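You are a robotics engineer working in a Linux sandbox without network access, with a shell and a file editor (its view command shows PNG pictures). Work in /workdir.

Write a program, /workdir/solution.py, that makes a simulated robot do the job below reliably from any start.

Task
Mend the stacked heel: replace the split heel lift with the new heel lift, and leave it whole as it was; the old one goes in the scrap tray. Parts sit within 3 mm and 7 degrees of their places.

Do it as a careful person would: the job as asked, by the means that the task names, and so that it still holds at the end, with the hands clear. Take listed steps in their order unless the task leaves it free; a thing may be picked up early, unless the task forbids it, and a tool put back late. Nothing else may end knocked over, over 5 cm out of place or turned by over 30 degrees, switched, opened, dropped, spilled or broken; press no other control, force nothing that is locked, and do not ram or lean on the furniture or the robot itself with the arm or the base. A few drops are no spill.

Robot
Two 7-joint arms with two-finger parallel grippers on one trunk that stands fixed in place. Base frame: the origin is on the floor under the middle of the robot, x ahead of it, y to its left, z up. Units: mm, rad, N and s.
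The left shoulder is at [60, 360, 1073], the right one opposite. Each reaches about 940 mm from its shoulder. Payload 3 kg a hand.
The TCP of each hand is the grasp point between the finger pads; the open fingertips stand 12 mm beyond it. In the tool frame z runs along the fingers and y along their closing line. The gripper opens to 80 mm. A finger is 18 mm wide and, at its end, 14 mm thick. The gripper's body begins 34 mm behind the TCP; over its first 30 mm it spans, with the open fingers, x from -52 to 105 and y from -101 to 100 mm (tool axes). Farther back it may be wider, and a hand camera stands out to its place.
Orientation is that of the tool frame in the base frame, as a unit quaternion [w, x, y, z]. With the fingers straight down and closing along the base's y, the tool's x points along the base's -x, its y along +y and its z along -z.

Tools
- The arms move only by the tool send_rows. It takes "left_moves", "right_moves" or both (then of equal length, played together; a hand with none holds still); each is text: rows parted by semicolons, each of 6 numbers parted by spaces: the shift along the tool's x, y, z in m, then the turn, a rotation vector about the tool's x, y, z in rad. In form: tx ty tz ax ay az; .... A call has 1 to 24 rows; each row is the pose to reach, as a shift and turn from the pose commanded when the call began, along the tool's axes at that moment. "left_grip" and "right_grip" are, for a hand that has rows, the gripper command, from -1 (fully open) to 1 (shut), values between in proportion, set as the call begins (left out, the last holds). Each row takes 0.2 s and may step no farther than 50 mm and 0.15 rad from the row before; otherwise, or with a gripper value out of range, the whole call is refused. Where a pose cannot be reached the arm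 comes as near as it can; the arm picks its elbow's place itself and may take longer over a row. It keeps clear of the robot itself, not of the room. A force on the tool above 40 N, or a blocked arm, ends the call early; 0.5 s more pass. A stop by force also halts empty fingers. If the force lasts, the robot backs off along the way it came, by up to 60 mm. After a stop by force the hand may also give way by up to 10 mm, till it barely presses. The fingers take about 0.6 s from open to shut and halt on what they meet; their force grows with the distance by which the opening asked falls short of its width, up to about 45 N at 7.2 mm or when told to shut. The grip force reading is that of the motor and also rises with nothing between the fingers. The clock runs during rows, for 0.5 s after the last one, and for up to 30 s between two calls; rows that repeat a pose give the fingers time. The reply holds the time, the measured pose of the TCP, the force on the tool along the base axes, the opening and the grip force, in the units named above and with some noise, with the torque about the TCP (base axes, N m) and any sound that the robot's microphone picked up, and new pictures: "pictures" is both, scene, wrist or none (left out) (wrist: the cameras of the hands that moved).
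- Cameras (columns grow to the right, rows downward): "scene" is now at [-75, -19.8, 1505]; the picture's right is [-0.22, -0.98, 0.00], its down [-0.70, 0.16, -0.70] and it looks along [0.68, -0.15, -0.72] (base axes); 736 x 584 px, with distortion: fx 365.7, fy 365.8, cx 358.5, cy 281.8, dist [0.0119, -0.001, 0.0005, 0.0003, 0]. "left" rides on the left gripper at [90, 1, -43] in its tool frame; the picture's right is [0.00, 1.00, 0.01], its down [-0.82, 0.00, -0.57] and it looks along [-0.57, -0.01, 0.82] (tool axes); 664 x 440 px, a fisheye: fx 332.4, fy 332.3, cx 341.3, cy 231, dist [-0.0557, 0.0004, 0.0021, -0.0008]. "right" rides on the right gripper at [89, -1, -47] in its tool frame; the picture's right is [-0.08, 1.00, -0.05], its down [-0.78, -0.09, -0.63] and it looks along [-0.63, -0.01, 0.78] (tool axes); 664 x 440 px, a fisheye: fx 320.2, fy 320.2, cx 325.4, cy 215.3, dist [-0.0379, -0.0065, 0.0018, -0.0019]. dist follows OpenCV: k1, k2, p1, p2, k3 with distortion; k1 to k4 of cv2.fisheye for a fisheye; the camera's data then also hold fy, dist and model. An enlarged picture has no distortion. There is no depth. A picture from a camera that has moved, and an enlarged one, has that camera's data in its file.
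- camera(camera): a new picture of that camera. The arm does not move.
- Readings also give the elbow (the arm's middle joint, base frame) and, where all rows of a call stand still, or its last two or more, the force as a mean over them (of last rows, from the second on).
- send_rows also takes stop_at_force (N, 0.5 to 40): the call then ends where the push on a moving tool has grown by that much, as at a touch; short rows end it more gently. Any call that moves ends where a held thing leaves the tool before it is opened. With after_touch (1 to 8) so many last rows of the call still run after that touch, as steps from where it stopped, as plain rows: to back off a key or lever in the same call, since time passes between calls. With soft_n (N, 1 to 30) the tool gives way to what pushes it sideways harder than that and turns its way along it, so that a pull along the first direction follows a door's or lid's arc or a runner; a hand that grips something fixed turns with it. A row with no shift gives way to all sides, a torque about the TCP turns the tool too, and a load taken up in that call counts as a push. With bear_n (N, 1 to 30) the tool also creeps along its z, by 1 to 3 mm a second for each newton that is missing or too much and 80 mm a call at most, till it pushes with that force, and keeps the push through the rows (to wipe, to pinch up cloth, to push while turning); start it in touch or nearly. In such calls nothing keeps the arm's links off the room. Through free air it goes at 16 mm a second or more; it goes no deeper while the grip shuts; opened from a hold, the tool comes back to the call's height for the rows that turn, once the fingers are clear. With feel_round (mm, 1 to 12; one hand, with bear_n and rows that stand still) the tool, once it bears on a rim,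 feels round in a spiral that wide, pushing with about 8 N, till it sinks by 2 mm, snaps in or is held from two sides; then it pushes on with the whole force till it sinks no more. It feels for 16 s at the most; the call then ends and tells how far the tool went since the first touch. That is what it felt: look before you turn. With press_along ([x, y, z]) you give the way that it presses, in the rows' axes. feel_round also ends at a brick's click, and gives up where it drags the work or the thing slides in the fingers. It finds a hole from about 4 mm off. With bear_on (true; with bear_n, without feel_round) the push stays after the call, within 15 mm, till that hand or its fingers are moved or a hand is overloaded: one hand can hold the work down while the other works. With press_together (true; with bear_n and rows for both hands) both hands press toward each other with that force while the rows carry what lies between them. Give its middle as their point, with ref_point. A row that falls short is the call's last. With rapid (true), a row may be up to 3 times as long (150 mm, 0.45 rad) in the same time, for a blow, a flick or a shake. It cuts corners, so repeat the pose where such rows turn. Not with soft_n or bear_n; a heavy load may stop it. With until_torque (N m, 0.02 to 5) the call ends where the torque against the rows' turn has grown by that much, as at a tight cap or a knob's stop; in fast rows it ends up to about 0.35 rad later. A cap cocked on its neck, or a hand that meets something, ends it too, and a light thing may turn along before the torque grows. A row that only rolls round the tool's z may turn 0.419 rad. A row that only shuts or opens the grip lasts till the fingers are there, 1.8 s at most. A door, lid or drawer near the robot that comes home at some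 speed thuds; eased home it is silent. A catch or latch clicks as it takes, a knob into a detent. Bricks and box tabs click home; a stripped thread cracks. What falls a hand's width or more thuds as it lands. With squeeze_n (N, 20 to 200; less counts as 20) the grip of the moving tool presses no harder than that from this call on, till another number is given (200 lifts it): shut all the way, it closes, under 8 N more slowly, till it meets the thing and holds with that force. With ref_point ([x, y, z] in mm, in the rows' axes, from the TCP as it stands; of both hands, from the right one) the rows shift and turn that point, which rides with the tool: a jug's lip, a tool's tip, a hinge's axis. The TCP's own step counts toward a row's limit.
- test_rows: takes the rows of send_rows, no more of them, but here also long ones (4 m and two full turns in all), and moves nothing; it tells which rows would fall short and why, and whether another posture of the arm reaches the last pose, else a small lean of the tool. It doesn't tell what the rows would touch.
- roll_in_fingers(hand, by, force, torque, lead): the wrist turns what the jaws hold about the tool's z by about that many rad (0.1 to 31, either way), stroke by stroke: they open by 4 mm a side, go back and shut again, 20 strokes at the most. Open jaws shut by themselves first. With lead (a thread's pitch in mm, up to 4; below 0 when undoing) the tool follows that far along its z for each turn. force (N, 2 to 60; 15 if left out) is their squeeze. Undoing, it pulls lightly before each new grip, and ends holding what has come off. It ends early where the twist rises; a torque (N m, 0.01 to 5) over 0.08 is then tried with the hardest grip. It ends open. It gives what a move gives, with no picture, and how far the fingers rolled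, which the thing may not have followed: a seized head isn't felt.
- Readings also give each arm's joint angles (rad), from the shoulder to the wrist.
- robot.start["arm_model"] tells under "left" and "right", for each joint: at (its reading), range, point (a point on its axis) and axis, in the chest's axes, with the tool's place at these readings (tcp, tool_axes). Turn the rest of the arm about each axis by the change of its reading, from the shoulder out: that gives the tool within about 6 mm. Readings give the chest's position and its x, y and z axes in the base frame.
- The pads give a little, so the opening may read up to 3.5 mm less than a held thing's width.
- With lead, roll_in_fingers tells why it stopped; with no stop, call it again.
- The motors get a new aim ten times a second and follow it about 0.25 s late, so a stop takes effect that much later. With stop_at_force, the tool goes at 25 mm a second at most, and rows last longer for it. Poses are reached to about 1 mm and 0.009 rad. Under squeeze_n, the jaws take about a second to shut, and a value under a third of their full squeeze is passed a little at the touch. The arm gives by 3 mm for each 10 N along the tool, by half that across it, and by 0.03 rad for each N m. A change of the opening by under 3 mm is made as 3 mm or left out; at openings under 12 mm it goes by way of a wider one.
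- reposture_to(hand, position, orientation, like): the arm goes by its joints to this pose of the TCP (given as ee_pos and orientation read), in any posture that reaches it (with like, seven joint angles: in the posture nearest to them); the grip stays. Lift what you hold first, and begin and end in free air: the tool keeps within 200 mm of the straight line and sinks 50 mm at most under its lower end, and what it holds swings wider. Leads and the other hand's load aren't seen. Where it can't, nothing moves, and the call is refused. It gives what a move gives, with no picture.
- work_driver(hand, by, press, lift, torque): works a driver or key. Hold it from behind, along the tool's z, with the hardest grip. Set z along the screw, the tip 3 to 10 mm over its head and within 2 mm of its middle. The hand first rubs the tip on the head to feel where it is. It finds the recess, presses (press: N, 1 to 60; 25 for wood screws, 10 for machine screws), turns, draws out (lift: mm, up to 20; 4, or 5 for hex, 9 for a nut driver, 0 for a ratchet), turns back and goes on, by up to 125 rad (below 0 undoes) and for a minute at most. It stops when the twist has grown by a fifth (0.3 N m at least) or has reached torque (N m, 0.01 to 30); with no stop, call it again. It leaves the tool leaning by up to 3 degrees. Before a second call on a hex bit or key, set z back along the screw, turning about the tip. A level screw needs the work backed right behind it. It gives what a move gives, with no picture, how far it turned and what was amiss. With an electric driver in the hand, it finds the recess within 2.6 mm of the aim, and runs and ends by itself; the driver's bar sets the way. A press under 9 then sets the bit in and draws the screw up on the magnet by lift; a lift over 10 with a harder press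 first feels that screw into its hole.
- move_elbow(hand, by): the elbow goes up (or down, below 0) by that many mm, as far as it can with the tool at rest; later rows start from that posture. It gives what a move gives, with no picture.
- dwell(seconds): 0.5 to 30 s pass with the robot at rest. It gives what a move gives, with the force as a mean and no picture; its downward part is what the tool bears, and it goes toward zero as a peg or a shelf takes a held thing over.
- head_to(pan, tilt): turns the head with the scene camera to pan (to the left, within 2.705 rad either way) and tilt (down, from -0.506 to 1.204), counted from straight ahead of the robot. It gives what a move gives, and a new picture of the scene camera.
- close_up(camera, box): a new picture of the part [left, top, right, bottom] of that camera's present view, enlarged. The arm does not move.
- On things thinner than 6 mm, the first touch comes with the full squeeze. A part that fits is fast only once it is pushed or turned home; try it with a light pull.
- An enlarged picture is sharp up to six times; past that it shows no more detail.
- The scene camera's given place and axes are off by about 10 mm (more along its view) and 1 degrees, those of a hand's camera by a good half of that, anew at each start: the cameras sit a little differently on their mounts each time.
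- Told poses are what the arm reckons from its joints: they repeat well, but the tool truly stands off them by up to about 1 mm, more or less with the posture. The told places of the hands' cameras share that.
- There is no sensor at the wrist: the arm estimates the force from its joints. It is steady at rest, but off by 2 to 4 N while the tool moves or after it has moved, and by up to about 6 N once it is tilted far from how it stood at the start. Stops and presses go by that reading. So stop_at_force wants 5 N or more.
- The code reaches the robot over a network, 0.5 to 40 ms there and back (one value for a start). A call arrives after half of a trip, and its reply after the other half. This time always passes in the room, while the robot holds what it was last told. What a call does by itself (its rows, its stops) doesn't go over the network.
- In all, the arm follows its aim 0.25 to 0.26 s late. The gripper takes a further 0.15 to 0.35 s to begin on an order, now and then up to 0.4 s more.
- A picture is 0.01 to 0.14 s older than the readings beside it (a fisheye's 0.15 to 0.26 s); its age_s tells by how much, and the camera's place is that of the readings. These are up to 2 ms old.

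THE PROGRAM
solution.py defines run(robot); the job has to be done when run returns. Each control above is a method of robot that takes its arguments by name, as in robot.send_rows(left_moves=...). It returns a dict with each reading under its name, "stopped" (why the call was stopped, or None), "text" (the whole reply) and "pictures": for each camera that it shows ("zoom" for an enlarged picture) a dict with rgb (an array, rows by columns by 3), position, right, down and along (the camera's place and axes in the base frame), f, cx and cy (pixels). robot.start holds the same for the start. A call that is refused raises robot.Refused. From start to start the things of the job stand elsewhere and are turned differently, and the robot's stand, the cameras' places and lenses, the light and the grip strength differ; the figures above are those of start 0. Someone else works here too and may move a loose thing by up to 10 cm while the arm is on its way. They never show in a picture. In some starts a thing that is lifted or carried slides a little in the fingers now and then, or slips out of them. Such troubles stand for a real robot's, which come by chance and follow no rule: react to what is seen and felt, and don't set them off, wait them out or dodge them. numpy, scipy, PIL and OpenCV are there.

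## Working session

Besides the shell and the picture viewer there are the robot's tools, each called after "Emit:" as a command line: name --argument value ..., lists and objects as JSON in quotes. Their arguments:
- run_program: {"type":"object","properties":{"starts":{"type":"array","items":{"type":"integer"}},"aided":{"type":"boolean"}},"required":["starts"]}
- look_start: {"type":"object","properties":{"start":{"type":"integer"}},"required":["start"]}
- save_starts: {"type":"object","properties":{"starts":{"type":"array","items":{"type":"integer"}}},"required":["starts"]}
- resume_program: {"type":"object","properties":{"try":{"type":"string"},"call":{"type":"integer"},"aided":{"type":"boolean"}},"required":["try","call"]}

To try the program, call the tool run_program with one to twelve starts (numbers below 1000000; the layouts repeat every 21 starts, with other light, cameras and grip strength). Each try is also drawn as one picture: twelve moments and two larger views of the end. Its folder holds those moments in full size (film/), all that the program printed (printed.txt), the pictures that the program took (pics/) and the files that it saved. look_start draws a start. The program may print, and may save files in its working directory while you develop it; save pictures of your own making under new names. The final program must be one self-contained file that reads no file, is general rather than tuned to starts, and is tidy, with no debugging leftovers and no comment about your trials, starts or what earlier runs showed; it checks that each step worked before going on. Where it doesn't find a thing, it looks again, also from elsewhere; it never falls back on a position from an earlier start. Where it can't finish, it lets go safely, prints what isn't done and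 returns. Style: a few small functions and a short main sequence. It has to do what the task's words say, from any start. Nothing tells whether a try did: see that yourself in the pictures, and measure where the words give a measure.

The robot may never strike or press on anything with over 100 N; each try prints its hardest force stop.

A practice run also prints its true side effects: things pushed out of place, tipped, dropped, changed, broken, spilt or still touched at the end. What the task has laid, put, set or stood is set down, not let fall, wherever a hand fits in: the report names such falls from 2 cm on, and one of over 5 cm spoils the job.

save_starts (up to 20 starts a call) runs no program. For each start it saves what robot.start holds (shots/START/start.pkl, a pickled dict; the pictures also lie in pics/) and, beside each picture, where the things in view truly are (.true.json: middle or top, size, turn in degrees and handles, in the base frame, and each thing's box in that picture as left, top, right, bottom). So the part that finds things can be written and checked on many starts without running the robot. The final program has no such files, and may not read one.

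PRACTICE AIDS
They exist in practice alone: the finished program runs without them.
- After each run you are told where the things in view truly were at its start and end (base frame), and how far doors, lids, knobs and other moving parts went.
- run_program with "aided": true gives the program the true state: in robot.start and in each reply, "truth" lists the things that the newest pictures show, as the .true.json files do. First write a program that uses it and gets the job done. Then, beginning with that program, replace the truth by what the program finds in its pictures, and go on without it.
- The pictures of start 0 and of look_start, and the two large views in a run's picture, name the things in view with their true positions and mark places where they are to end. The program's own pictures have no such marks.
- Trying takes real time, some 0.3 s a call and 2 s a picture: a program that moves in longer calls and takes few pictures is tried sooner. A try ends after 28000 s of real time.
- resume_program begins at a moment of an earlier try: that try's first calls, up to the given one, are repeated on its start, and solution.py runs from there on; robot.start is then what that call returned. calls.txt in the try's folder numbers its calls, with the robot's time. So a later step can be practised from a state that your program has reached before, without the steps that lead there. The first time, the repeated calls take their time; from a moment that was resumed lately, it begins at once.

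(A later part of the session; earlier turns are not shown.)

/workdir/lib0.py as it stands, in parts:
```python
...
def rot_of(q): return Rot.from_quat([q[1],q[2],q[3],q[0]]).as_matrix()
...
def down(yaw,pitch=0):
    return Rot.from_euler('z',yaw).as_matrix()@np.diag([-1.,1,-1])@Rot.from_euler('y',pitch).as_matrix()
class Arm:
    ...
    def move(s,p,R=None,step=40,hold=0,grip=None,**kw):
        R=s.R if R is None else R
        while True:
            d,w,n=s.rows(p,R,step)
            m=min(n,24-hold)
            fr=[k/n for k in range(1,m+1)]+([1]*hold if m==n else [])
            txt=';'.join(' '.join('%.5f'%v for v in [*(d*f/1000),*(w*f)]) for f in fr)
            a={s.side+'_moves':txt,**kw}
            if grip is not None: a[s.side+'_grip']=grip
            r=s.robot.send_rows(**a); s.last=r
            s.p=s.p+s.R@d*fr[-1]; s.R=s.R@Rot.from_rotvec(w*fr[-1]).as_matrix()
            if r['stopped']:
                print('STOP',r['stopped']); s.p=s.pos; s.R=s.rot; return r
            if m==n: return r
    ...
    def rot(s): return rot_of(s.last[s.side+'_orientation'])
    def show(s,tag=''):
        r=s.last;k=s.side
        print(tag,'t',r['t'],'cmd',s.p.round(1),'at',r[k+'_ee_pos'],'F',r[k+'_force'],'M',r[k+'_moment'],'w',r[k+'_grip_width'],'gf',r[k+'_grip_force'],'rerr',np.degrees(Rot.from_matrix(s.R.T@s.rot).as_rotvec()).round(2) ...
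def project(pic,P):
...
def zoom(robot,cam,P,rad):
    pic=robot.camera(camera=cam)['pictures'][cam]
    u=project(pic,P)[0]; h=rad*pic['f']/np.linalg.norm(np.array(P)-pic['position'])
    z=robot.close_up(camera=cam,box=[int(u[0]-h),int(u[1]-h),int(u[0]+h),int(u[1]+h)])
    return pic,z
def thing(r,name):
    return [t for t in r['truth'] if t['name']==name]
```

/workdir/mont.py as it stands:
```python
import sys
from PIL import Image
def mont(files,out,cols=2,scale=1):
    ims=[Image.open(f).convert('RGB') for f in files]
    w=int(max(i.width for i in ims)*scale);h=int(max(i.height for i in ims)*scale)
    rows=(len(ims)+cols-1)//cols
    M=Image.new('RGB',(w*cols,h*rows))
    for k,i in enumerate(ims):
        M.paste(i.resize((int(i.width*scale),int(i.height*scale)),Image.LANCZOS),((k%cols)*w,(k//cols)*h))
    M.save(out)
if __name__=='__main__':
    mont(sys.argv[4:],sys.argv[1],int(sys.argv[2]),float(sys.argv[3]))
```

Emit:
run_program --starts '[0]' --aided true

```text
start 0: the program crashed; ended at 9 s after 6 calls; force stops 0; side effects: none; picture: runs/003_start0/film.png
truly, at the start (base frame, mm): heel lift middle [723.0, -245.0, 828.0], turned -90.0 degrees; new heel lift middle [635.0, -494.0, 737.0], turned 154.0 degrees; heel lift middle [723.0, -247.0, 848.0], turned -90.0 degrees; heel lift middle [723.0, -248.0, 858.0], turned -90.0 degrees; rubber heel tip middle [723.0, -249.0, 868.0], turned -90.0 degrees; split heel lift middle [723.0, -246.0, 838.0], turned -90.0 degrees; heel scrap top [657.0, -7.0, 722.0], turned -113.0 degrees; scrap tray middle [657.0, -7.0, 731.0], turned -113.0 degrees; lift rest middle [642.0, -494.0, 725.0], turned -124.0 degrees
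truly, at the end (base frame, mm): heel lift middle [723.0, -245.0, 828.0], turned -90.0 degrees; new heel lift middle [635.0, -494.0, 737.0], turned 154.0 degrees; heel lift middle [723.0, -247.0, 848.0], turned -90.0 degrees; heel lift middle [723.0, -248.0, 858.0], turned -90.0 degrees; rubber heel tip middle [723.0, -249.0, 868.0], turned -90.0 degrees; split heel lift middle [723.0, -246.0, 838.0], turned -90.0 degrees; heel scrap top [657.0, -7.0, 722.0], turned -113.0 degrees; scooter battery middle [839.0, -130.0, 769.0], turned -83.0 degrees; red lead middle [923.0, -348.0, 721.0]; scrap tray middle [657.0, -7.0, 731.0], turned -113.0 degrees; lift rest middle [642.0, -494.0, 725.0], turned -124.0 degrees; black lead middle [959.0, -352.0, 721.0]; rechargeable cell middle [865.0, -522.0, 743.0], turned -69.0 degrees; rechargeable cell middle [798.0, -552.0, 743.0], turned -83.0 degrees; mobile phone middle [805.0, 69.0, 722.0], turned -5.0 degrees; battery charger switch middle [1063.0, -381.0, 829.0], slid to 0.0 (shut 0.0, open 14.0)
truly, parts that move: battery charger switch slides from 0 (shut) to 14 (open) mm: 0 at the start, 0 to 0 on the way, 0 at the end
 t 2.0 cmd [ 450.  250. 1100.] at [450.5, 249.9, 1099.8] F [0.9, -0.2, 0.2] M [0.13, 0.08, -0.12] w 80.0 gf 0.0 rerr [ 0.11 -0.11  0.  ]
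at t 8.8 cmd [ 723.  -253.   876.5] at [722.5, -253.2, 876.7] F [-1.4, 0.8, 1.1] M [-0.2, -0.07, -0.02] w 80.0 gf 0.0 rerr [ 0.16  0.   -0.16]
Traceback (most recent call last):
  File "solution.py", line 73, in run
    zoom(robot,'right',c,50)
    ~~~~^^^^^^^^^^^^^^^^^^^^
  File "solution.py", line 55, in zoom
    z=robot.close_up(camera=cam,box=[int(u[0]-h),int(u[1]-h),int(u[0]+h),int(u[1]+h)])
Refused: 471 is not a number from 0 to 440
```

```bash
cd /workdir; python3 - <<'E'
for f in ['lib0.py','solution.py']:
    s=open(f).read()
    s=s.replace("box=[int(u[0]-h),int(u[1]-h),int(u[0]+h),int(u[1]+h)])","box=[max(0,int(u[0]-h)),max(0,int(u[1]-h)),min(pic['rgb'].shape[1],int(u[0]+h)),min(pic['rgb'].shape[0],int(u[1]+h))])")
    open(f,'w').write(s)
E
```

```text
(no output)
```

Emit:
run_program --starts '[0]' --aided true

```text
start 0: the program ran to its end; ended at 95 s after 107 calls; force stops 2, the hardest at 57 N; side effects: none; picture: runs/004_start0/film.png
truly, at the start (base frame, mm): heel lift middle [723.0, -245.0, 828.0], turned -90.0 degrees; new heel lift middle [635.0, -494.0, 737.0], turned 154.0 degrees; heel lift middle [723.0, -247.0, 848.0], turned -90.0 degrees; heel lift middle [723.0, -248.0, 858.0], turned -90.0 degrees; rubber heel tip middle [723.0, -249.0, 868.0], turned -90.0 degrees; split heel lift middle [723.0, -246.0, 838.0], turned -90.0 degrees; heel scrap top [657.0, -7.0, 722.0], turned -113.0 degrees; scrap tray middle [657.0, -7.0, 731.0], turned -113.0 degrees; lift rest middle [642.0, -494.0, 725.0], turned -124.0 degrees
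truly, at the end (base frame, mm): heel lift middle [723.0, -245.0, 828.0], turned -90.0 degrees; new heel lift middle [635.0, -494.0, 737.0], turned 154.0 degrees; heel lift middle [582.0, -324.0, 723.0], turned -90.0 degrees; heel lift middle [579.0, -224.0, 723.0], turned -90.0 degrees; rubber heel tip middle [581.0, -125.0, 723.0], turned -90.0 degrees; split heel lift middle [723.0, -246.0, 838.0], turned -90.0 degrees; heel scrap top [657.0, -7.0, 722.0], turned -113.0 degrees; scooter battery middle [839.0, -130.0, 769.0], turned -83.0 degrees; red lead middle [923.0, -348.0, 721.0]; scrap tray middle [657.0, -7.0, 731.0], turned -113.0 degrees; black lead middle [959.0, -352.0, 721.0]; lift rest middle [642.0, -494.0, 725.0], turned -124.0 degrees; rechargeable cell middle [865.0, -522.0, 743.0], turned -69.0 degrees; rechargeable cell middle [798.0, -552.0, 743.0], turned -83.0 degrees; steamer filler cap middle [1036.0, -60.0, 889.0], turned -124.0 degrees; battery charger switch middle [1063.0, -381.0, 829.0], slid to 0.0 (shut 0.0, open 14.0)
truly, parts that move: battery charger switch slides from 0 (shut) to 14 (open) mm: 0 at the start, 0 to 0 on the way, 0 at the end; bobble remover power slides from 0 (shut) to 14 (open) mm: 0 at the start, 0 to 0 on the way, 0 at the end
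[ 723.  -253.   862.5] at [722.9, -253.8, 861.9] F [-3.2, 0.4, -1.3] M [-0.12, -0.34, -0.15] w 51.5 gf 45.0 rerr [0. 0. 0.]
up t 75.7 cmd [ 723.  -253.   864.5] at [722.9, -253.8, 864.1] F [-2.2, 0.9, -1.2] M [-0.14, -0.25, -0.13] w 51.5 gf 45.1 rerr [0. 0. 0.]
up t 76.9 cmd [ 723.  -253.   867.5] at [722.8, -253.9, 866.8] F [-1.0, 0.3, 0.8] M [-0.12, -0.1, -0.16] w 51.5 gf 45.4 rerr [0. 0. 0.]
up t 78.0 cmd [ 723.  -253.   871.5] at [722.8, -253.9, 871.0] F [-0.6, -0.1, -0.2] M [-0.08, 0.02, 0.01] w 51.5 gf 44.8 rerr [0. 0. 0.]
up t 79.1 cmd [ 723.  -253.   876.5] at [722.9, -253.9, 876.3] F [-0.3, -0.1, -0.7] M [0.05, -0.12, -0.04] w 51.5 gf 45.3 rerr [0. 0. 0.]
up t 80.2 cmd [ 723.  -253.   886.5] at [722.9, -254.1, 886.0] F [-0.7, 1.0, -0.9] M [-0.16, -0.06, -0.04] w 51.5 gf 45.4 rerr [0. 0. 0.]
     heel lift [723.0, -245.0, 828.0] -90.0 0 [59.0, 58.0, 10.0]
     new heel lift [635.0, -494.0, 737.0] 154.0 0 [57.0, 55.0, 10.0]
     heel lift [723.0, -247.0, 907.0] -90.0 0 [55.0, 53.0, 10.0]
     heel lift [579.0, -224.0, 723.0] -90.0 0 [53.0, 50.0, 10.0]
     rubber heel tip [581.0, -125.0, 723.0] -90.0 0 [51.0, 48.0, 10.0]
     split heel lift [723.0, -246.0, 838.0] -90.0 0 [57.0, 55.0, 10.0]
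STOP stopped in row 5 (right hand): the force on the tool passed its limit at 57 N (the readings are from after the stop); the commanded pose is now the measured one
STOP stopped in row 2 (right hand): the force on the tool passed its limit at 44 N (the readings are from after the stop); the commanded pose is now the measured one
down t 87.4 cmd [ 579.5 -330.   758.9] at [579.5, -330.0, 758.9] F [-2.2, 0.1, 0.5] M [-0.11, -0.19, -0.03] w 51.5 gf 44.7 rerr [0. 0. 0.]
     heel lift [723.0, -245.0, 828.0] -90.0 0 [59.0, 58.0, 10.0]
     new heel lift [635.0, -494.0, 737.0] 154.0 0 [57.0, 55.0, 10.0]
     heel lift [582.0, -324.0, 723.0] -90.0 0 [55.0, 53.0, 10.0]
     heel lift [579.0, -224.0, 723.0] -90.0 0 [53.0, 50.0, 10.0]
     rubber heel tip [581.0, -125.0, 723.0] -90.0 0 [51.0, 48.0, 10.0]
     split heel lift [723.0, -246.0, 838.0] -90.0 0 [57.0, 55.0, 10.0]
     heel lift [723.0, -245.0, 828.0] -90.0 0 [59.0, 58.0, 10.0]
     new heel lift [635.0, -494.0, 737.0] 154.0 0 [57.0, 55.0, 10.0]
     heel lift [582.0, -324.0, 723.0] -90.0 0 [55.0, 53.0, 10.0]
     heel lift [579.0, -224.0, 723.0] -90.0 0 [53.0, 50.0, 10.0]
     rubber heel tip [581.0, -125.0, 723.0] -90.0 0 [51.0, 48.0, 10.0]
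     split heel lift [723.0, -246.0, 838.0] -90.0 0 [57.0, 55.0, 10.0]
```

```bash
cd /workdir; head -58 runs/004_start0/printed.txt | grep -v "^     \(new\|split\)" | cut -c1-170; ls runs/004_start0/pics/*zoom.png | wc -l;  python3 mont.py v/a.png 4 0.65 $(ls runs/004_start0/pics/*zoom.png | head -14) $(ls runs/004_start0/pics/*zoom.png | tail -2)
```

```text
 t 2.0 cmd [ 450.  250. 1100.] at [450.5, 249.9, 1099.8] F [0.9, -0.2, 0.2] M [0.13, 0.08, -0.12] w 80.0 gf 0.0 rerr [ 0.11 -0.11  0.  ]
at t 8.8 cmd [ 723.  -253.   876.5] at [722.5, -253.2, 876.7] F [-1.4, 0.8, 1.1] M [-0.2, -0.07, -0.02] w 80.0 gf 0.0 rerr [ 0.16  0.   -0.16]
grip t 10.8 cmd [ 723.  -253.   876.5] at [722.5, -253.2, 876.7] F [-1.5, 1.0, 1.0] M [-0.21, -0.07, -0.03] w 46.2 gf 44.1 rerr [ 0.16  0.   -0.16]
     heel lift [723.0, -245.0, 828.0] -90.0 0 [59.0, 58.0, 10.0]
     heel lift [723.0, -247.0, 848.0] -90.0 0 [55.0, 53.0, 10.0]
     heel lift [723.0, -248.0, 858.0] -90.0 0 [53.0, 50.0, 10.0]
     rubber heel tip [723.0, -249.0, 868.0] -90.0 0 [51.0, 48.0, 10.0]
up t 12.8 cmd [ 723.  -253.   877.5] at [722.5, -253.2, 876.8] F [-0.8, 1.2, -1.4] M [-0.21, -0.09, -0.03] w 46.2 gf 44.4 rerr [ 0.16  0.   -0.16]
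up t 13.9 cmd [ 723.  -253.   878.5] at [722.5, -253.2, 876.8] F [-1.0, 1.5, -4.7] M [-0.24, -0.09, -0.03] w 46.2 gf 44.6 rerr [ 0.16  0.   -0.16]
up t 15.0 cmd [ 723.  -253.   879.5] at [722.5, -253.2, 876.8] F [-1.2, 1.6, -7.7] M [-0.24, -0.08, -0.04] w 46.2 gf 44.6 rerr [ 0.16  0.   -0.16]
up t 16.2 cmd [ 723.  -253.   880.5] at [722.5, -253.2, 876.8] F [-1.3, 1.6, -10.7] M [-0.23, -0.11, -0.01] w 46.2 gf 44.4 rerr [ 0.16  0.   -0.32]
up t 17.3 cmd [ 723.  -253.   882.5] at [722.5, -253.2, 877.8] F [-1.5, 1.7, -13.2] M [-0.22, -0.12, -0.03] w 46.0 gf 43.2 rerr [ 0.24 -0.08 -0.16]
up t 19.2 cmd [ 723.  -253.   884.5] at [723.1, -253.1, 884.5] F [-2.3, -0.2, 0.6] M [-0.07, -0.24, -0.03] w 45.2 gf 41.0 rerr [ 0.16  0.   -0.16]
up t 20.3 cmd [ 723.  -253.   887.5] at [723.2, -253.1, 887.0] F [-1.9, 0.5, -0.2] M [-0.13, -0.13, -0.03] w 45.2 gf 40.6 rerr [ 0.16  0.   -0.16]
up t 21.4 cmd [ 723.  -253.   891.5] at [723.2, -253.1, 891.4] F [-0.2, -0.3, 1.5] M [-0.02, 0.05, -0.08] w 45.2 gf 40.8 rerr [ 0.16  0.   -0.16]
up t 22.5 cmd [ 723.  -253.   896.5] at [723.0, -253.5, 896.2] F [-2.0, 0.2, 1.2] M [0.05, -0.17, -0.05] w 45.2 gf 40.5 rerr [ 0.16  0.   -0.16]
up t 23.7 cmd [ 723.  -253.   906.5] at [722.9, -253.6, 906.1] F [-1.1, 0.4, 0.3] M [0.04, -0.02, -0.02] w 45.2 gf 40.5 rerr [ 0.16  0.   -0.16]
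     heel lift [723.0, -245.0, 828.0] -90.0 0 [59.0, 58.0, 10.0]
     heel lift [723.0, -247.0, 848.0] -90.0 0 [55.0, 53.0, 10.0]
     heel lift [723.0, -248.0, 858.0] -90.0 0 [53.0, 50.0, 10.0]
     rubber heel tip [723.0, -249.0, 924.0] -90.0 0 [51.0, 48.0, 10.0]
STOP stopped in row 1 (right hand): the force on the tool changed by as much as was asked; the commanded pose now lies on the row's line, as far along as the tool got
down t 30.1 cmd [ 580.8 -130.2  735. ] at [580.8, -130.2, 735.0] F [-0.5, 0.0, 0.4] M [-0.09, 0.1, -0.05] w 45.2 gf 40.4 rerr [0. 0. 0.]
     heel lift [723.0, -245.0, 828.0] -90.0 0 [59.0, 58.0, 10.0]
     heel lift [723.0, -247.0, 848.0] -90.0 0 [55.0, 53.0, 10.0]
     heel lift [723.0, -248.0, 858.0] -90.0 0 [53.0, 50.0, 10.0]
     rubber heel tip [581.0, -125.0, 723.0] -90.0 0 [51.0, 48.0, 10.0]
     heel lift [723.0, -245.0, 828.0] -90.0 0 [59.0, 58.0, 10.0]
     heel lift [723.0, -247.0, 848.0] -90.0 0 [55.0, 53.0, 10.0]
     heel lift [723.0, -248.0, 858.0] -90.0 0 [53.0, 50.0, 10.0]
     rubber heel tip [581.0, -125.0, 723.0] -90.0 0 [51.0, 48.0, 10.0]
at t 38.8 cmd [ 723.  -253.   866.5] at [723.0, -253.4, 866.0] F [-2.1, -0.2, 0.1] M [-0.03, -0.22, 0.02] w 80.0 gf 0.1 rerr [0.08 0.08 0.  ]
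grip t 41.0 cmd [ 723.  -253.   866.5] at [722.9, -253.4, 866.0] F [-2.5, -0.5, -0.1] M [0.01, -0.24, 0.0] w 48.8 gf 45.4 rerr [0. 0. 0.]
     heel lift [723.0, -245.0, 828.0] -90.0 0 [59.0, 58.0, 10.0]
     heel lift [723.0, -247.0, 848.0] -90.0 0 [55.0, 53.0, 10.0]
     heel lift [723.0, -248.0, 858.0] -90.0 0 [53.0, 50.0, 10.0]
     rubber heel tip [581.0, -125.0, 723.0] -90.0 0 [51.0, 48.0, 10.0]
up t 42.2 cmd [ 723.  -253.   867.5] at [722.9, -253.4, 867.0] F [-2.2, 0.1, -0.4] M [-0.04, -0.27, -0.02] w 48.8 gf 44.9 rerr [0. 0. 0.]
up t 43.3 cmd [ 723.  -253.   868.5] at [722.7, -253.6, 867.8] F [-1.9, -1.2, -0.2] M [0.14, -0.2, -0.04] w 48.8 gf 44.7 rerr [0. 0. 0.]
up t 44.5 cmd [ 723.  -253.   869.5] at [722.9, -253.4, 868.9] F [-2.5, 0.1, -0.2] M [0.0, -0.24, -0.04] w 48.8 gf 44.9 rerr [0. 0. 0.]
up t 45.6 cmd [ 723.  -253.   870.5] at [723.0, -253.4, 869.6] F [-2.0, -0.6, -0.8] M [0.02, -0.21, 0.0] w 48.8 gf 44.8 rerr [0. 0. 0.]
up t 46.7 cmd [ 723.  -253.   872.5] at [722.9, -253.4, 871.7] F [-1.8, 0.6, -0.5] M [-0.06, -0.16, -0.09] w 48.8 gf 45.0 rerr [0. 0. 0.]
up t 47.8 cmd [ 723.  -253.   874.5] at [722.8, -253.5, 873.7] F [-2.4, 1.0, -0.3] M [-0.16, -0.3, -0.01] w 48.8 gf 45.4 rerr [0. 0. 0.]
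up t 49.0 cmd [ 723.  -253.   877.5] at [722.9, -253.5, 876.4] F [-1.9, 0.2, -0.5] M [-0.06, -0.07, -0.01] w 48.8 gf 45.1 rerr [0. 0. 0.]
up t 50.1 cmd [ 723.  -253.   881.5] at [722.7, -253.6, 880.8] F [-1.4, -0.1, -1.2] M [-0.09, -0.02, -0.09] w 48.8 gf 45.0 rerr [0. 0. 0.]
up t 51.2 cmd [ 723.  -253.   886.5] at [722.6, -253.9, 885.3] F [-1.3, 0.7, -1.7] M [-0.03, -0.1, -0.1] w 48.8 gf 44.9 rerr [0. 0. 0.]
up t 52.3 cmd [ 723.  -253.   896.5] at [722.7, -253.7, 896.1] F [-1.4, -1.3, 0.1] M [0.1, -0.08, 0.0] w 48.8 gf 45.2 rerr [0.08 0.08 0.  ]
     heel lift [723.0, -245.0, 828.0] -90.0 0 [59.0, 58.0, 10.0]
21
```

View /workdir/v/a.png

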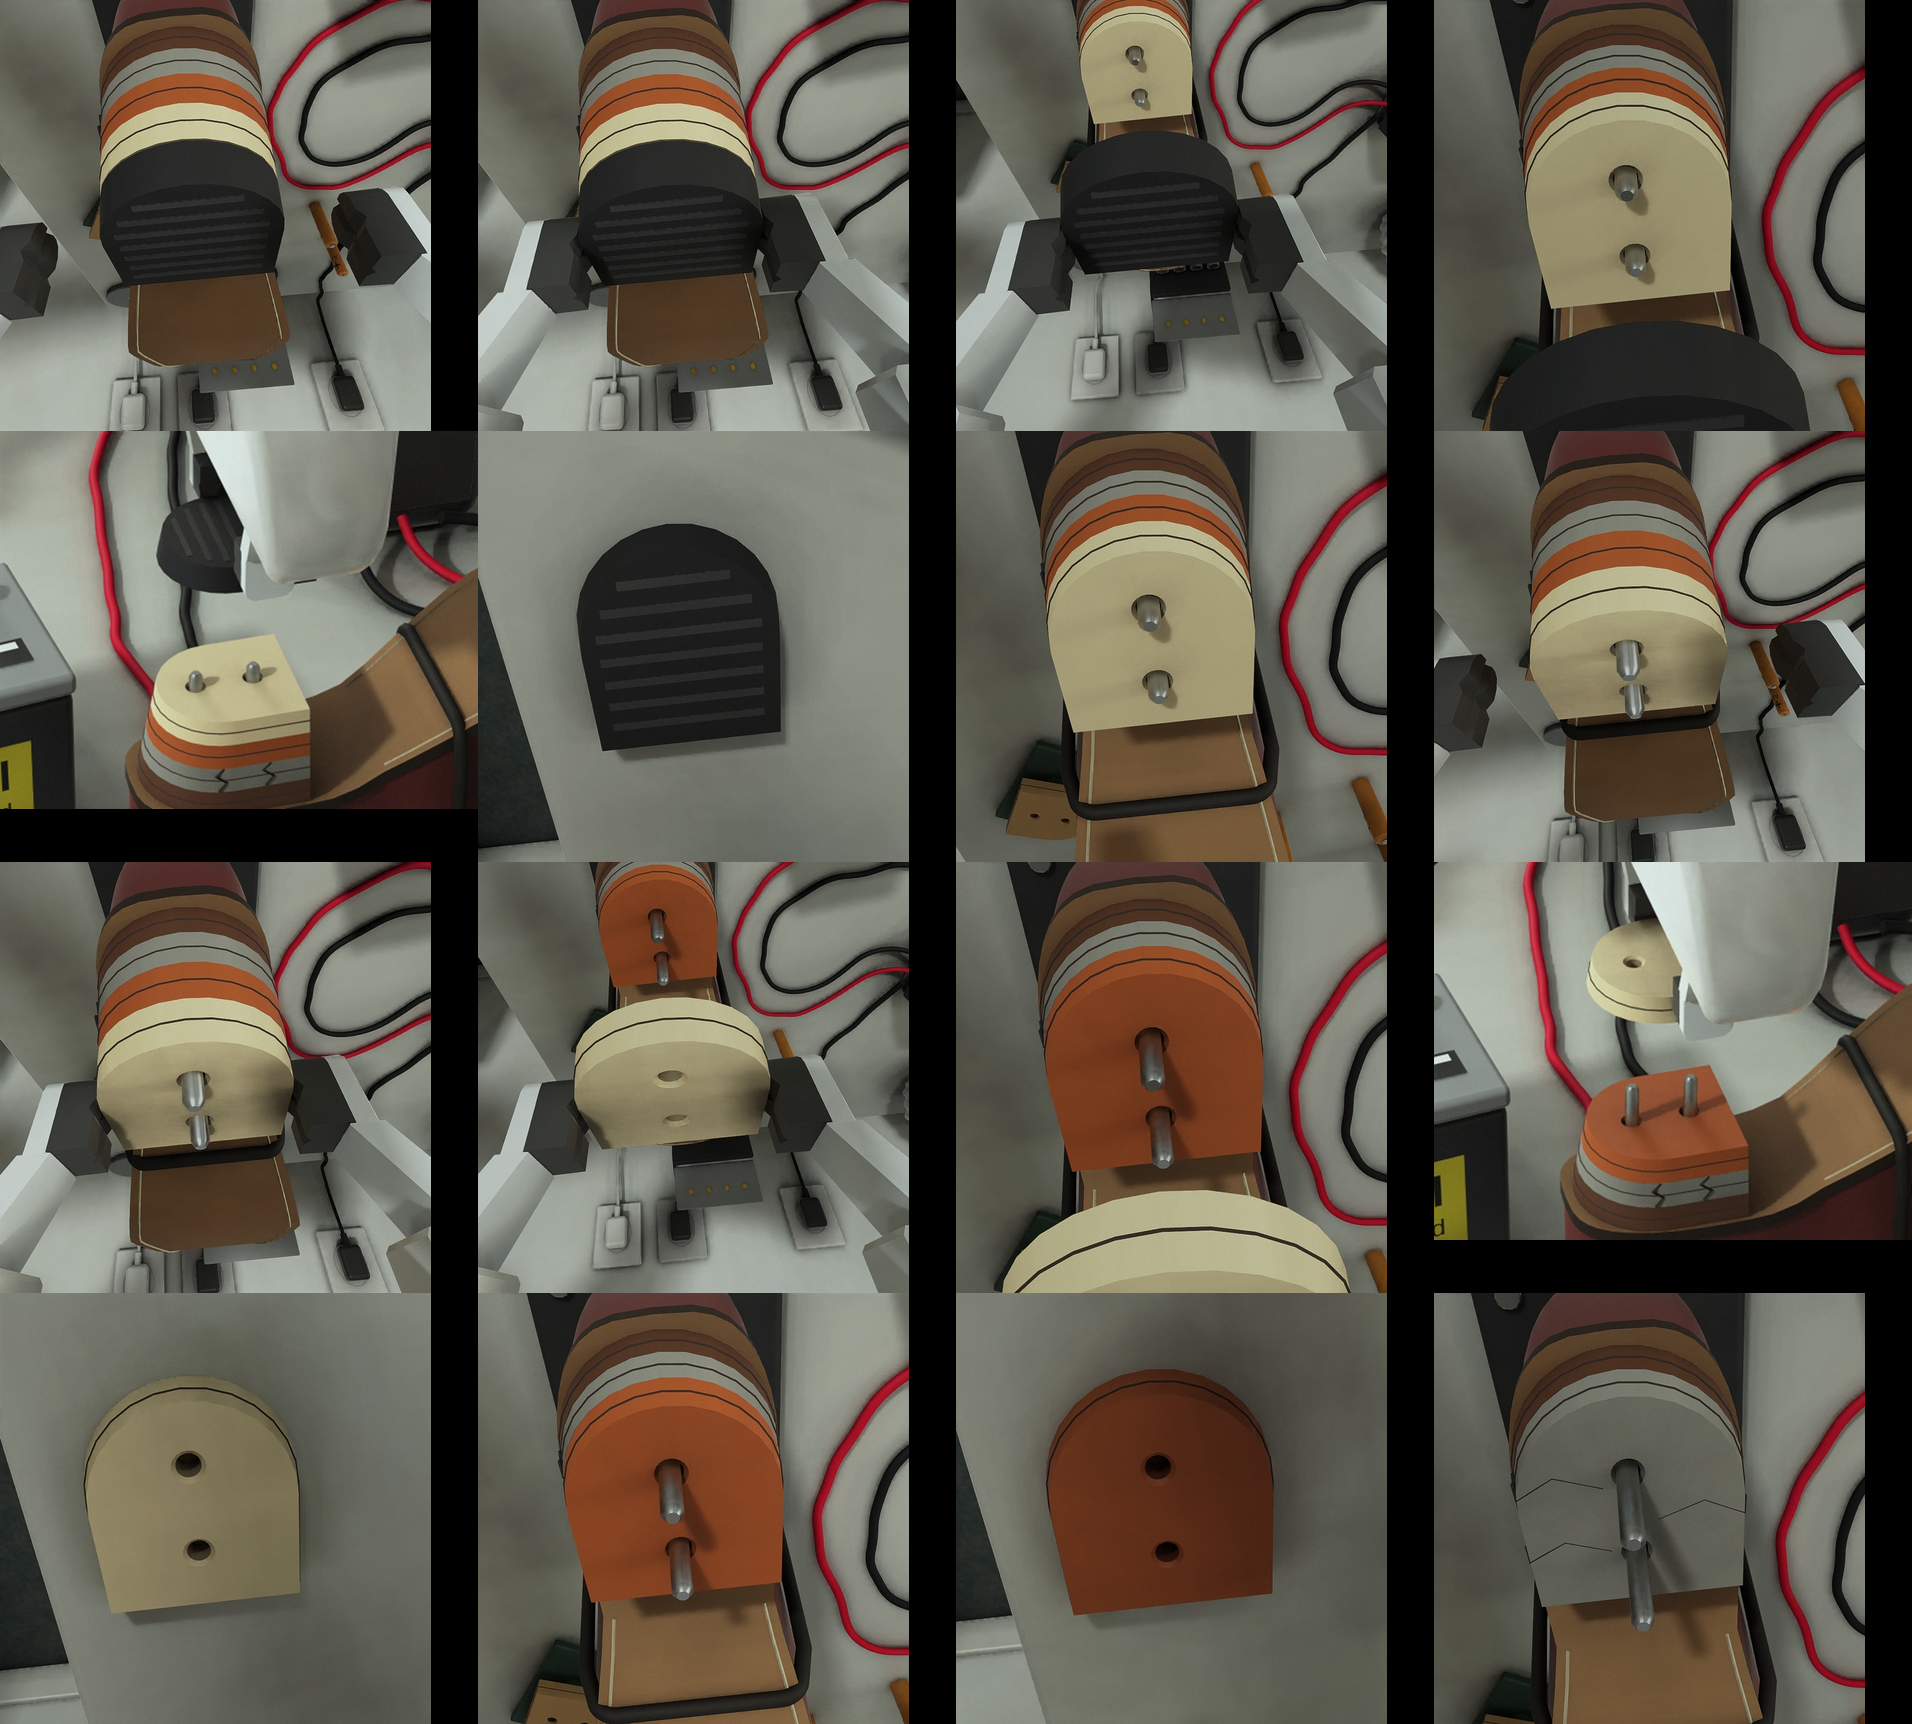

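```bash
cd /workdir; cat > rec.py <<'E'

import sys as _sys, pickle as _pickle
class _Rec:
    """development wrapper: logs every call"""
    def __init__(s,robot):
        s._r=robot; s.start=robot.start; s.Refused=robot.Refused; s.log=[]; s.tag=''
        s._keep('start',{},robot.start)
    def _keep(s,name,kw,r):
        d={k:v for k,v in r.items() if k!='pictures'}
        d['pictures']={c:{k:v for k,v in p.items() if k!='rgb'} for c,p in r.get('pictures',{}).items()}
        s.log.append((name,s.tag,kw,d))
    def __getattr__(s,name):
        def f(**kw):
            r=getattr(s._r,name)(**kw); s._keep(name,kw,r); return r
        return f
_run=run
def run(robot):
    r=_Rec(robot); old=_sys.stdout; _sys.stdout=open('log.txt','w')
    try: _run(r)
    finally:
        _sys.stdout.close(); _sys.stdout=old; _pickle.dump(r.log,open('log.pkl','wb'))
        print(''.join(l for l in open('log.txt') if not l.startswith(('#',' ')))[-600:])
E
cat > exp1.py <<'E'
def tr(r,n='rubber heel tip'):
    for t in thing(r,n): print('    ',t['name'],t['centre'],t['yaw'],t['tilt'])
def wz(robot,A,P,rad):
    s=robot.start; pic=dict(s['pictures'][A.side]); R0=rot_of(s[A.side+'_orientation']); p0=np.array(s[A.side+'_ee_pos'])
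    D=A.rot@R0.T
    pic['position']=A.pos+D@(pic['position']-p0)
    for k in ['right','down','along']: pic[k]=D@pic[k]
    u=project(pic,P)[0]; v=np.array(P)-pic['position']; dep=v@pic['along']; h=rad*pic['f']*np.linalg.norm(v)/dep**2
    H,W=pic['rgb'].shape[:2]; h=min(h,H/2); u=np.clip(u,h,[W-h,H-h])
    return robot.close_up(camera=A.side,box=[int(u[0]-h),int(u[1]-h),int(u[0]+h),int(u[1]+h)])
def run(robot):
    t=thing(robot.start,'rubber heel tip')[0]; tip=np.array(t['centre']); yaw=np.radians(t['yaw'])
    new=np.array(thing(robot.start,'new heel lift')[0]['centre']); tray=np.array(thing(robot.start,'heel scrap')[0]['top'])
    R=Arm(robot,'right');L=Arm(robot,'left')
    L.move([420,300,1100])
    robot.tag='scene'; zoom(robot,'scene',tip-[0,0,15],90)
    Z=Rot.from_euler('z',yaw).as_matrix()
    robot.tag='survey'
    for k,off in enumerate([(200,-110,200),(-220,-110,200)]):
        R.move(tip+Z@off,down(yaw+np.pi/2,0.35),hold=2); R.show('#')
        robot.camera(camera='right')
        for P in new,tray:
            if (P-tip)@Z[:,0]*off[0]>0: wz(robot,R,P,90)
    robot.tag='calib'
    for dy,pitch,off in [(2.4,0,(0,0,90)),(1.57,-0.3,(0,-10,50)),(1.57,0.3,(0,-30,90)),(0,0,(0,0,120)),(0,0,(0,0,40))]:
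        R.move(tip+Z@off,down(yaw+dy,pitch),hold=2); R.show('#')
        wz(robot,R,tip-[0,0,10],55)
    a=robot.test_rows(right_moves='0.3 0.2 0 0 0 0; 0.3 0.2 0 0 0 2.0; 0 0 0 0 0 0');print('#',{k:v for k,v in a.items()})
    a=robot.test_rows(right_moves='0.01 0 0 0 0 0');print('#',{k:v for k,v in a.items()})
    robot.tag='touch'
    R.move(tip+[0,0,27],grip=0.5,hold=3);R.show('#')
    R.move(tip+[0,0,10],step=1,stop_at_force=6);R.show('#touch')
    R.move(R.p+[0,0,-1.5],hold=2);R.show('#touch2')
    R.move(tip+[0,0,27]);R.move(R.p,grip=-1,hold=3)
    g=tip+Z@[4,0,8.0]
    R.move(g,step=10,hold=2);R.show('#at'); R.move(g,grip=1,hold=3);R.show('#grip')
    robot.tag='grip'; tr(wz(robot,R,tip,45))
    for dz in [3,5,6,7,8,9,10,12,14]:
        R.move(g+[0,0,dz],hold=1); R.show('#up')
    R.move(g+[0,0,40],hold=2); R.show('#up')
    robot.tag='held'; tr(wz(robot,R,tip+[0,0,40],45))
    if R.last['right_grip_width']<30: print('lost'); return
    R.move(g+Z@[-150,-100,40]); R.show('#carry');R.move(g+[0,0,40],hold=2); R.show('#carry')
    tr(wz(robot,R,tip+[0,0,40],45))
    if R.last['right_grip_width']<30: print('lost'); robot.camera(camera='right'); return
    R.move(g+[0,0,16],hold=1)
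    for dz in np.arange(14,-12,-1.5):
        R.move(g+[0,0,dz],hold=1); R.show('#down')
        if 'sound' in R.last['text']: print('#',[l for l in R.last['text'].split('\n') if 'sound' in l], R.last.keys())
        if R.last['right_force'][2]>27 or R.last['stopped']: break
    tr(wz(robot,R,tip,45))
    R.move(R.pos); R.move(R.p,grip=-1,hold=3); R.move(g+[0,0,32],hold=2); tr(wz(robot,R,tip-[0,0,10],55))
E
cat lib0.py exp1.py rec.py > solution.py; sed -i "s/print('STOP'/print('#STOP'/" solution.py lib0.py
```

```text
(no output)
```

Emit:
run_program --starts '[1,2,3,6,8,17]' --aided true

```text
start 1: the program ran to its end; ended at 65 s after 67 calls; force stops 0; side effects: none; picture: runs/005_start1/film.png
truly, at the start (base frame, mm): heel lift middle [712.0, -259.0, 822.0], turned -88.0 degrees; new heel lift middle [693.0, -74.0, 731.0], turned 144.0 degrees; heel lift middle [712.0, -261.0, 842.0], turned -88.0 degrees; heel lift middle [712.0, -262.0, 852.0], turned -88.0 degrees; rubber heel tip middle [712.0, -263.0, 862.0], turned -88.0 degrees; split heel lift middle [712.0, -260.0, 832.0], turned -88.0 degrees; heel scrap top [691.0, -571.0, 716.0], turned -91.0 degrees
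truly, at the end (base frame, mm): heel lift middle [712.0, -259.0, 822.0], turned -88.0 degrees; new heel lift middle [693.0, -74.0, 731.0], turned 144.0 degrees; heel lift middle [712.0, -261.0, 842.0], turned -88.0 degrees; heel lift middle [712.0, -262.0, 852.0], turned -88.0 degrees; rubber heel tip middle [712.0, -263.0, 862.0], turned -88.0 degrees; split heel lift middle [712.0, -260.0, 832.0], turned -88.0 degrees; heel scrap top [691.0, -571.0, 716.0], turned -91.0 degrees; scooter battery middle [864.0, -173.0, 763.0], turned -88.0 degrees; lift rest middle [694.0, -50.0, 719.0], turned -118.0 degrees; red lead middle [916.0, -355.0, 715.0]; black lead middle [953.0, -357.0, 715.0]; scrap tray middle [691.0, -571.0, 725.0], turned -91.0 degrees; steamer filler cap middle [977.0, -27.0, 883.0], turned -73.0 degrees; cordless clothes steamer middle [954.0, -34.0, 799.0], turned -73.0 degrees; mobile phone middle [816.0, 33.0, 716.0], turned 27.0 degrees; rechargeable cell middle [881.0, -552.0, 737.0], turned -70.0 degrees

start 2: the program ran to its end; ended at 65 s after 67 calls; force stops 0; side effects: none; picture: runs/005_start2/film.png
truly, at the start (base frame, mm): heel lift middle [716.0, -337.0, 821.0], turned -93.0 degrees; new heel lift middle [640.0, -563.0, 730.0], turned 75.0 degrees; heel lift middle [716.0, -339.0, 841.0], turned -93.0 degrees; heel lift middle [716.0, -340.0, 851.0], turned -93.0 degrees; rubber heel tip middle [716.0, -341.0, 861.0], turned -93.0 degrees; split heel lift middle [716.0, -338.0, 831.0], turned -93.0 degrees; heel scrap top [666.0, -104.0, 715.0], turned 124.0 degrees; scrap tray middle [666.0, -104.0, 724.0], turned 124.0 degrees; mobile phone middle [846.0, -58.0, 715.0], turned -24.0 degrees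; scooter battery middle [819.0, -257.0, 762.0], turned -89.0 degrees; coin middle [899.0, 56.0, 712.0], turned 9.0 degrees; steamer filler cap middle [1009.0, -165.0, 882.0], turned -131.0 degrees; coin middle [894.0, 127.0, 712.0], turned -30.0 degrees; coin middle [928.0, 55.0, 712.0], turned -49.0 degrees; coin middle [936.0, 102.0, 712.0], turned -73.0 degrees; leather tab middle [886.0, 196.0, 712.0], turned -90.0 degrees
truly, at the end (base frame, mm): heel lift middle [716.0, -337.0, 821.0], turned -93.0 degrees; new heel lift middle [640.0, -563.0, 730.0], turned 75.0 degrees; heel lift middle [716.0, -339.0, 841.0], turned -93.0 degrees; heel lift middle [716.0, -340.0, 851.0], turned -93.0 degrees; rubber heel tip middle [716.0, -341.0, 861.0], turned -93.0 degrees; split heel lift middle [716.0, -338.0, 831.0], turned -93.0 degrees; heel scrap top [666.0, -104.0, 715.0], turned 124.0 degrees; scooter battery middle [819.0, -257.0, 762.0], turned -89.0 degrees; red lead middle [910.0, -453.0, 714.0]; lift rest middle [639.0, -563.0, 718.0], turned 75.0 degrees; scrap tray middle [666.0, -104.0, 724.0], turned 124.0 degrees; black lead middle [946.0, -458.0, 715.0]; steamer filler cap middle [1009.0, -165.0, 882.0], turned -131.0 degrees; rechargeable cell middle [858.0, -634.0, 736.0], turned -144.0 degrees; cordless clothes steamer middle [990.0, -149.0, 798.0], turned -131.0 degrees; rechargeable cell middle [767.0, -666.0, 736.0], turned -151.0 degrees
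truly, parts that move: battery charger switch slides from 0 (shut) to 14 (open) mm: 0 at the start, 0 to 0 on the way, 0 at the end

start 3: the program ran to its end; ended at 66 s after 67 calls; force stops 0; side effects: none; picture: runs/005_start3/film.png
truly, at the start (base frame, mm): heel lift middle [737.0, -279.0, 826.0], turned -92.0 degrees; new heel lift middle [701.0, 50.0, 736.0], turned -172.0 degrees; heel lift middle [737.0, -281.0, 846.0], turned -92.0 degrees; heel lift middle [737.0, -282.0, 856.0], turned -92.0 degrees; rubber heel tip middle [737.0, -283.0, 867.0], turned -92.0 degrees; split heel lift middle [737.0, -280.0, 836.0], turned -92.0 degrees; heel scrap top [623.0, -607.0, 720.0], turned -76.0 degrees; lift rest middle [709.0, 65.0, 724.0], turned -113.0 degrees; scrap tray middle [623.0, -607.0, 729.0], turned -76.0 degrees; scooter battery middle [836.0, -180.0, 768.0], turned -58.0 degrees
truly, at the end (base frame, mm): heel lift middle [737.0, -279.0, 826.0], turned -92.0 degrees; new heel lift middle [701.0, 50.0, 736.0], turned -172.0 degrees; heel lift middle [737.0, -281.0, 846.0], turned -92.0 degrees; heel lift middle [737.0, -282.0, 856.0], turned -92.0 degrees; rubber heel tip middle [737.0, -283.0, 867.0], turned -92.0 degrees; split heel lift middle [737.0, -280.0, 836.0], turned -92.0 degrees; heel scrap top [623.0, -607.0, 720.0], turned -76.0 degrees; scooter battery middle [836.0, -180.0, 768.0], turned -58.0 degrees; red lead middle [932.0, -392.0, 720.0]; black lead middle [968.0, -397.0, 720.0]; rechargeable cell middle [839.0, -540.0, 742.0], turned -42.0 degrees; steamer filler cap middle [1038.0, -84.0, 888.0], turned -126.0 degrees; rechargeable cell middle [792.0, -610.0, 742.0], turned -49.0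 degrees; battery charger switch middle [1071.0, -431.0, 828.0], slid to 0.0 (shut 0.0, open 14.0); rechargeable cell middle [895.0, -584.0, 742.0], turned -54.0 degrees; cordless clothes steamer middle [1018.0, -70.0, 804.0], turned -126.0 degrees
truly, parts that move: battery charger switch slides from 0 (shut) to 14 (open) mm: 0 at the start, 0 to 0 on the way, 0 at the end; bobble remover power slides from 0 (shut) to 14 (open) mm: -0 at the start, -0 to -0 on the way, -0 at the end

start 6: the program ran to its end; ended at 67 s after 67 calls; force stops 0; side effects: none; picture: runs/005_start6/film.png
truly, at the start (base frame, mm): heel lift middle [781.0, -454.0, 839.0], turned -96.0 degrees; new heel lift middle [807.0, -50.0, 748.0], turned 146.0 degrees; heel lift middle [780.0, -456.0, 859.0], turned -96.0 degrees; heel lift middle [780.0, -457.0, 869.0], turned -96.0 degrees; rubber heel tip middle [780.0, -458.0, 879.0], turned -96.0 degrees; split heel lift middle [780.0, -455.0, 849.0], turned -96.0 degrees; heel scrap top [724.0, -764.0, 733.0], turned -84.0 degrees
truly, at the end (base frame, mm): heel lift middle [781.0, -454.0, 839.0], turned -96.0 degrees; new heel lift middle [807.0, -50.0, 748.0], turned 146.0 degrees; heel lift middle [780.0, -456.0, 859.0], turned -96.0 degrees; heel lift middle [780.0, -457.0, 869.0], turned -96.0 degrees; rubber heel tip middle [780.0, -458.0, 879.0], turned -96.0 degrees; split heel lift middle [780.0, -455.0, 849.0], turned -96.0 degrees; heel scrap top [724.0, -764.0, 733.0], turned -84.0 degrees; scooter battery middle [912.0, -379.0, 781.0], turned -99.0 degrees; red lead middle [968.0, -579.0, 733.0]; black lead middle [1003.0, -587.0, 733.0]; mobile phone middle [930.0, -199.0, 733.0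], turned 5.0 degrees; scrap tray middle [724.0, -764.0, 742.0], turned -84.0 degrees; rechargeable cell middle [860.0, -783.0, 754.0], turned -118.0 degrees; rechargeable cell middle [904.0, -772.0, 754.0], turned -76.0 degrees; battery charger switch middle [1103.0, -628.0, 841.0], slid to 0.0 (shut 0.0, open 14.0); rechargeable cell middle [893.0, -820.0, 754.0], turned -46.0 degrees
truly, parts that move: battery charger switch slides from 0 (shut) to 14 (open) mm: 0 at the start, 0 to 0 on the way, 0 at the end; bobble remover power slides from 0 (shut) to 14 (open) mm: -0 at the start, -0 to -0 on the way, -0 at the end

start 8: the program ran to its end; ended at 66 s after 67 calls; force stops 0; side effects: none; picture: runs/005_start8/film.png
truly, at the start (base frame, mm): heel lift middle [368.0, -787.0, 831.0], turned -133.0 degrees; new heel lift middle [581.0, -485.0, 741.0], turned -90.0 degrees; heel lift middle [367.0, -789.0, 851.0], turned -133.0 degrees; heel lift middle [366.0, -789.0, 861.0], turned -133.0 degrees; rubber heel tip middle [366.0, -790.0, 871.0], turned -133.0 degrees; split heel lift middle [368.0, -788.0, 841.0], turned -133.0 degrees; heel scrap top [165.0, -955.0, 725.0], turned -160.0 degrees
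truly, at the end (base frame, mm): heel lift middle [368.0, -787.0, 831.0], turned -133.0 degrees; new heel lift middle [581.0, -485.0, 741.0], turned -90.0 degrees; heel lift middle [367.0, -789.0, 851.0], turned -133.0 degrees; heel lift middle [366.0, -789.0, 861.0], turned -133.0 degrees; rubber heel tip middle [366.0, -790.0, 871.0], turned -133.0 degrees; split heel lift middle [368.0, -788.0, 841.0], turned -133.0 degrees; heel scrap top [165.0, -955.0, 725.0], turned -160.0 degrees; scooter battery middle [534.0, -811.0, 773.0], turned -89.0 degrees; red lead middle [444.0, -1000.0, 725.0]; scrap tray middle [165.0, -955.0, 734.0], turned -160.0 degrees; black lead middle [468.0, -1027.0, 725.0]; rechargeable cell middle [208.0, -1030.0, 747.0], turned -152.0 degrees; steamer filler cap middle [693.0, -859.0, 893.0], turned -179.0 degrees; cordless clothes steamer middle [692.0, -835.0, 809.0], turned -179.0 degrees; battery charger switch middle [524.0, -1119.0, 833.0], slid to 0.0 (shut 0.0, open 14.0); rechargeable cell middle [192.0, -1084.0, 747.0], turned -88.0 degrees
truly, parts that move: cordless clothes steamer power slides from 0 (shut) to 14 (open) mm: 0 at the start, 0 to 0 on the way, 0 at the end; battery charger switch slides from 0 (shut) to 14 (open) mm: 0 at the start, 0 to 0 on the way, 0 at the end

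start 17: the program ran to its end; ended at 66 s after 67 calls; force stops 0; side effects: none; picture: runs/005_start17/film.png
truly, at the start (base frame, mm): heel lift middle [776.0, -305.0, 828.0], turned -85.0 degrees; new heel lift middle [640.0, 68.0, 737.0], turned -124.0 degrees; heel lift middle [776.0, -307.0, 847.0], turned -85.0 degrees; heel lift middle [776.0, -308.0, 857.0], turned -85.0 degrees; rubber heel tip middle [776.0, -309.0, 868.0], turned -85.0 degrees; split heel lift middle [776.0, -306.0, 838.0], turned -85.0 degrees; heel scrap top [802.0, -638.0, 722.0], turned -96.0 degrees; lift rest middle [650.0, 68.0, 725.0], turned -114.0 degrees
truly, at the end (base frame, mm): heel lift middle [776.0, -305.0, 828.0], turned -85.0 degrees; new heel lift middle [640.0, 68.0, 737.0], turned -124.0 degrees; heel lift middle [776.0, -307.0, 847.0], turned -85.0 degrees; heel lift middle [776.0, -308.0, 857.0], turned -85.0 degrees; rubber heel tip middle [776.0, -309.0, 868.0], turned -85.0 degrees; split heel lift middle [776.0, -306.0, 838.0], turned -85.0 degrees; heel scrap top [802.0, -638.0, 722.0], turned -96.0 degrees; scooter battery middle [877.0, -211.0, 769.0], turned -66.0 degrees; red lead middle [984.0, -392.0, 721.0]; black lead middle [1021.0, -392.0, 721.0]; rechargeable cell middle [917.0, -585.0, 743.0], turned -112.0 degrees; rechargeable cell middle [963.0, -562.0, 743.0], turned -60.0 degrees; mobile phone middle [868.0, -23.0, 722.0], turned 5.0 degrees; steamer filler cap middle [1064.0, -75.0, 889.0], turned -76.0 degrees; battery charger switch middle [1127.0, -412.0, 829.0], slid to 0.0 (shut 0.0, open 14.0); scrap tray middle [802.0, -638.0, 731.0], turned -96.0 degrees
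truly, parts that move: battery charger switch slides from 0 (shut) to 14 (open) mm: 0 at the start, 0 to 0 on the way, 0 at the end; bobble remover power slides from 0 (shut) to 14 (open) mm: 0 at the start, 0 to 0 on the way, 0 at the end
```

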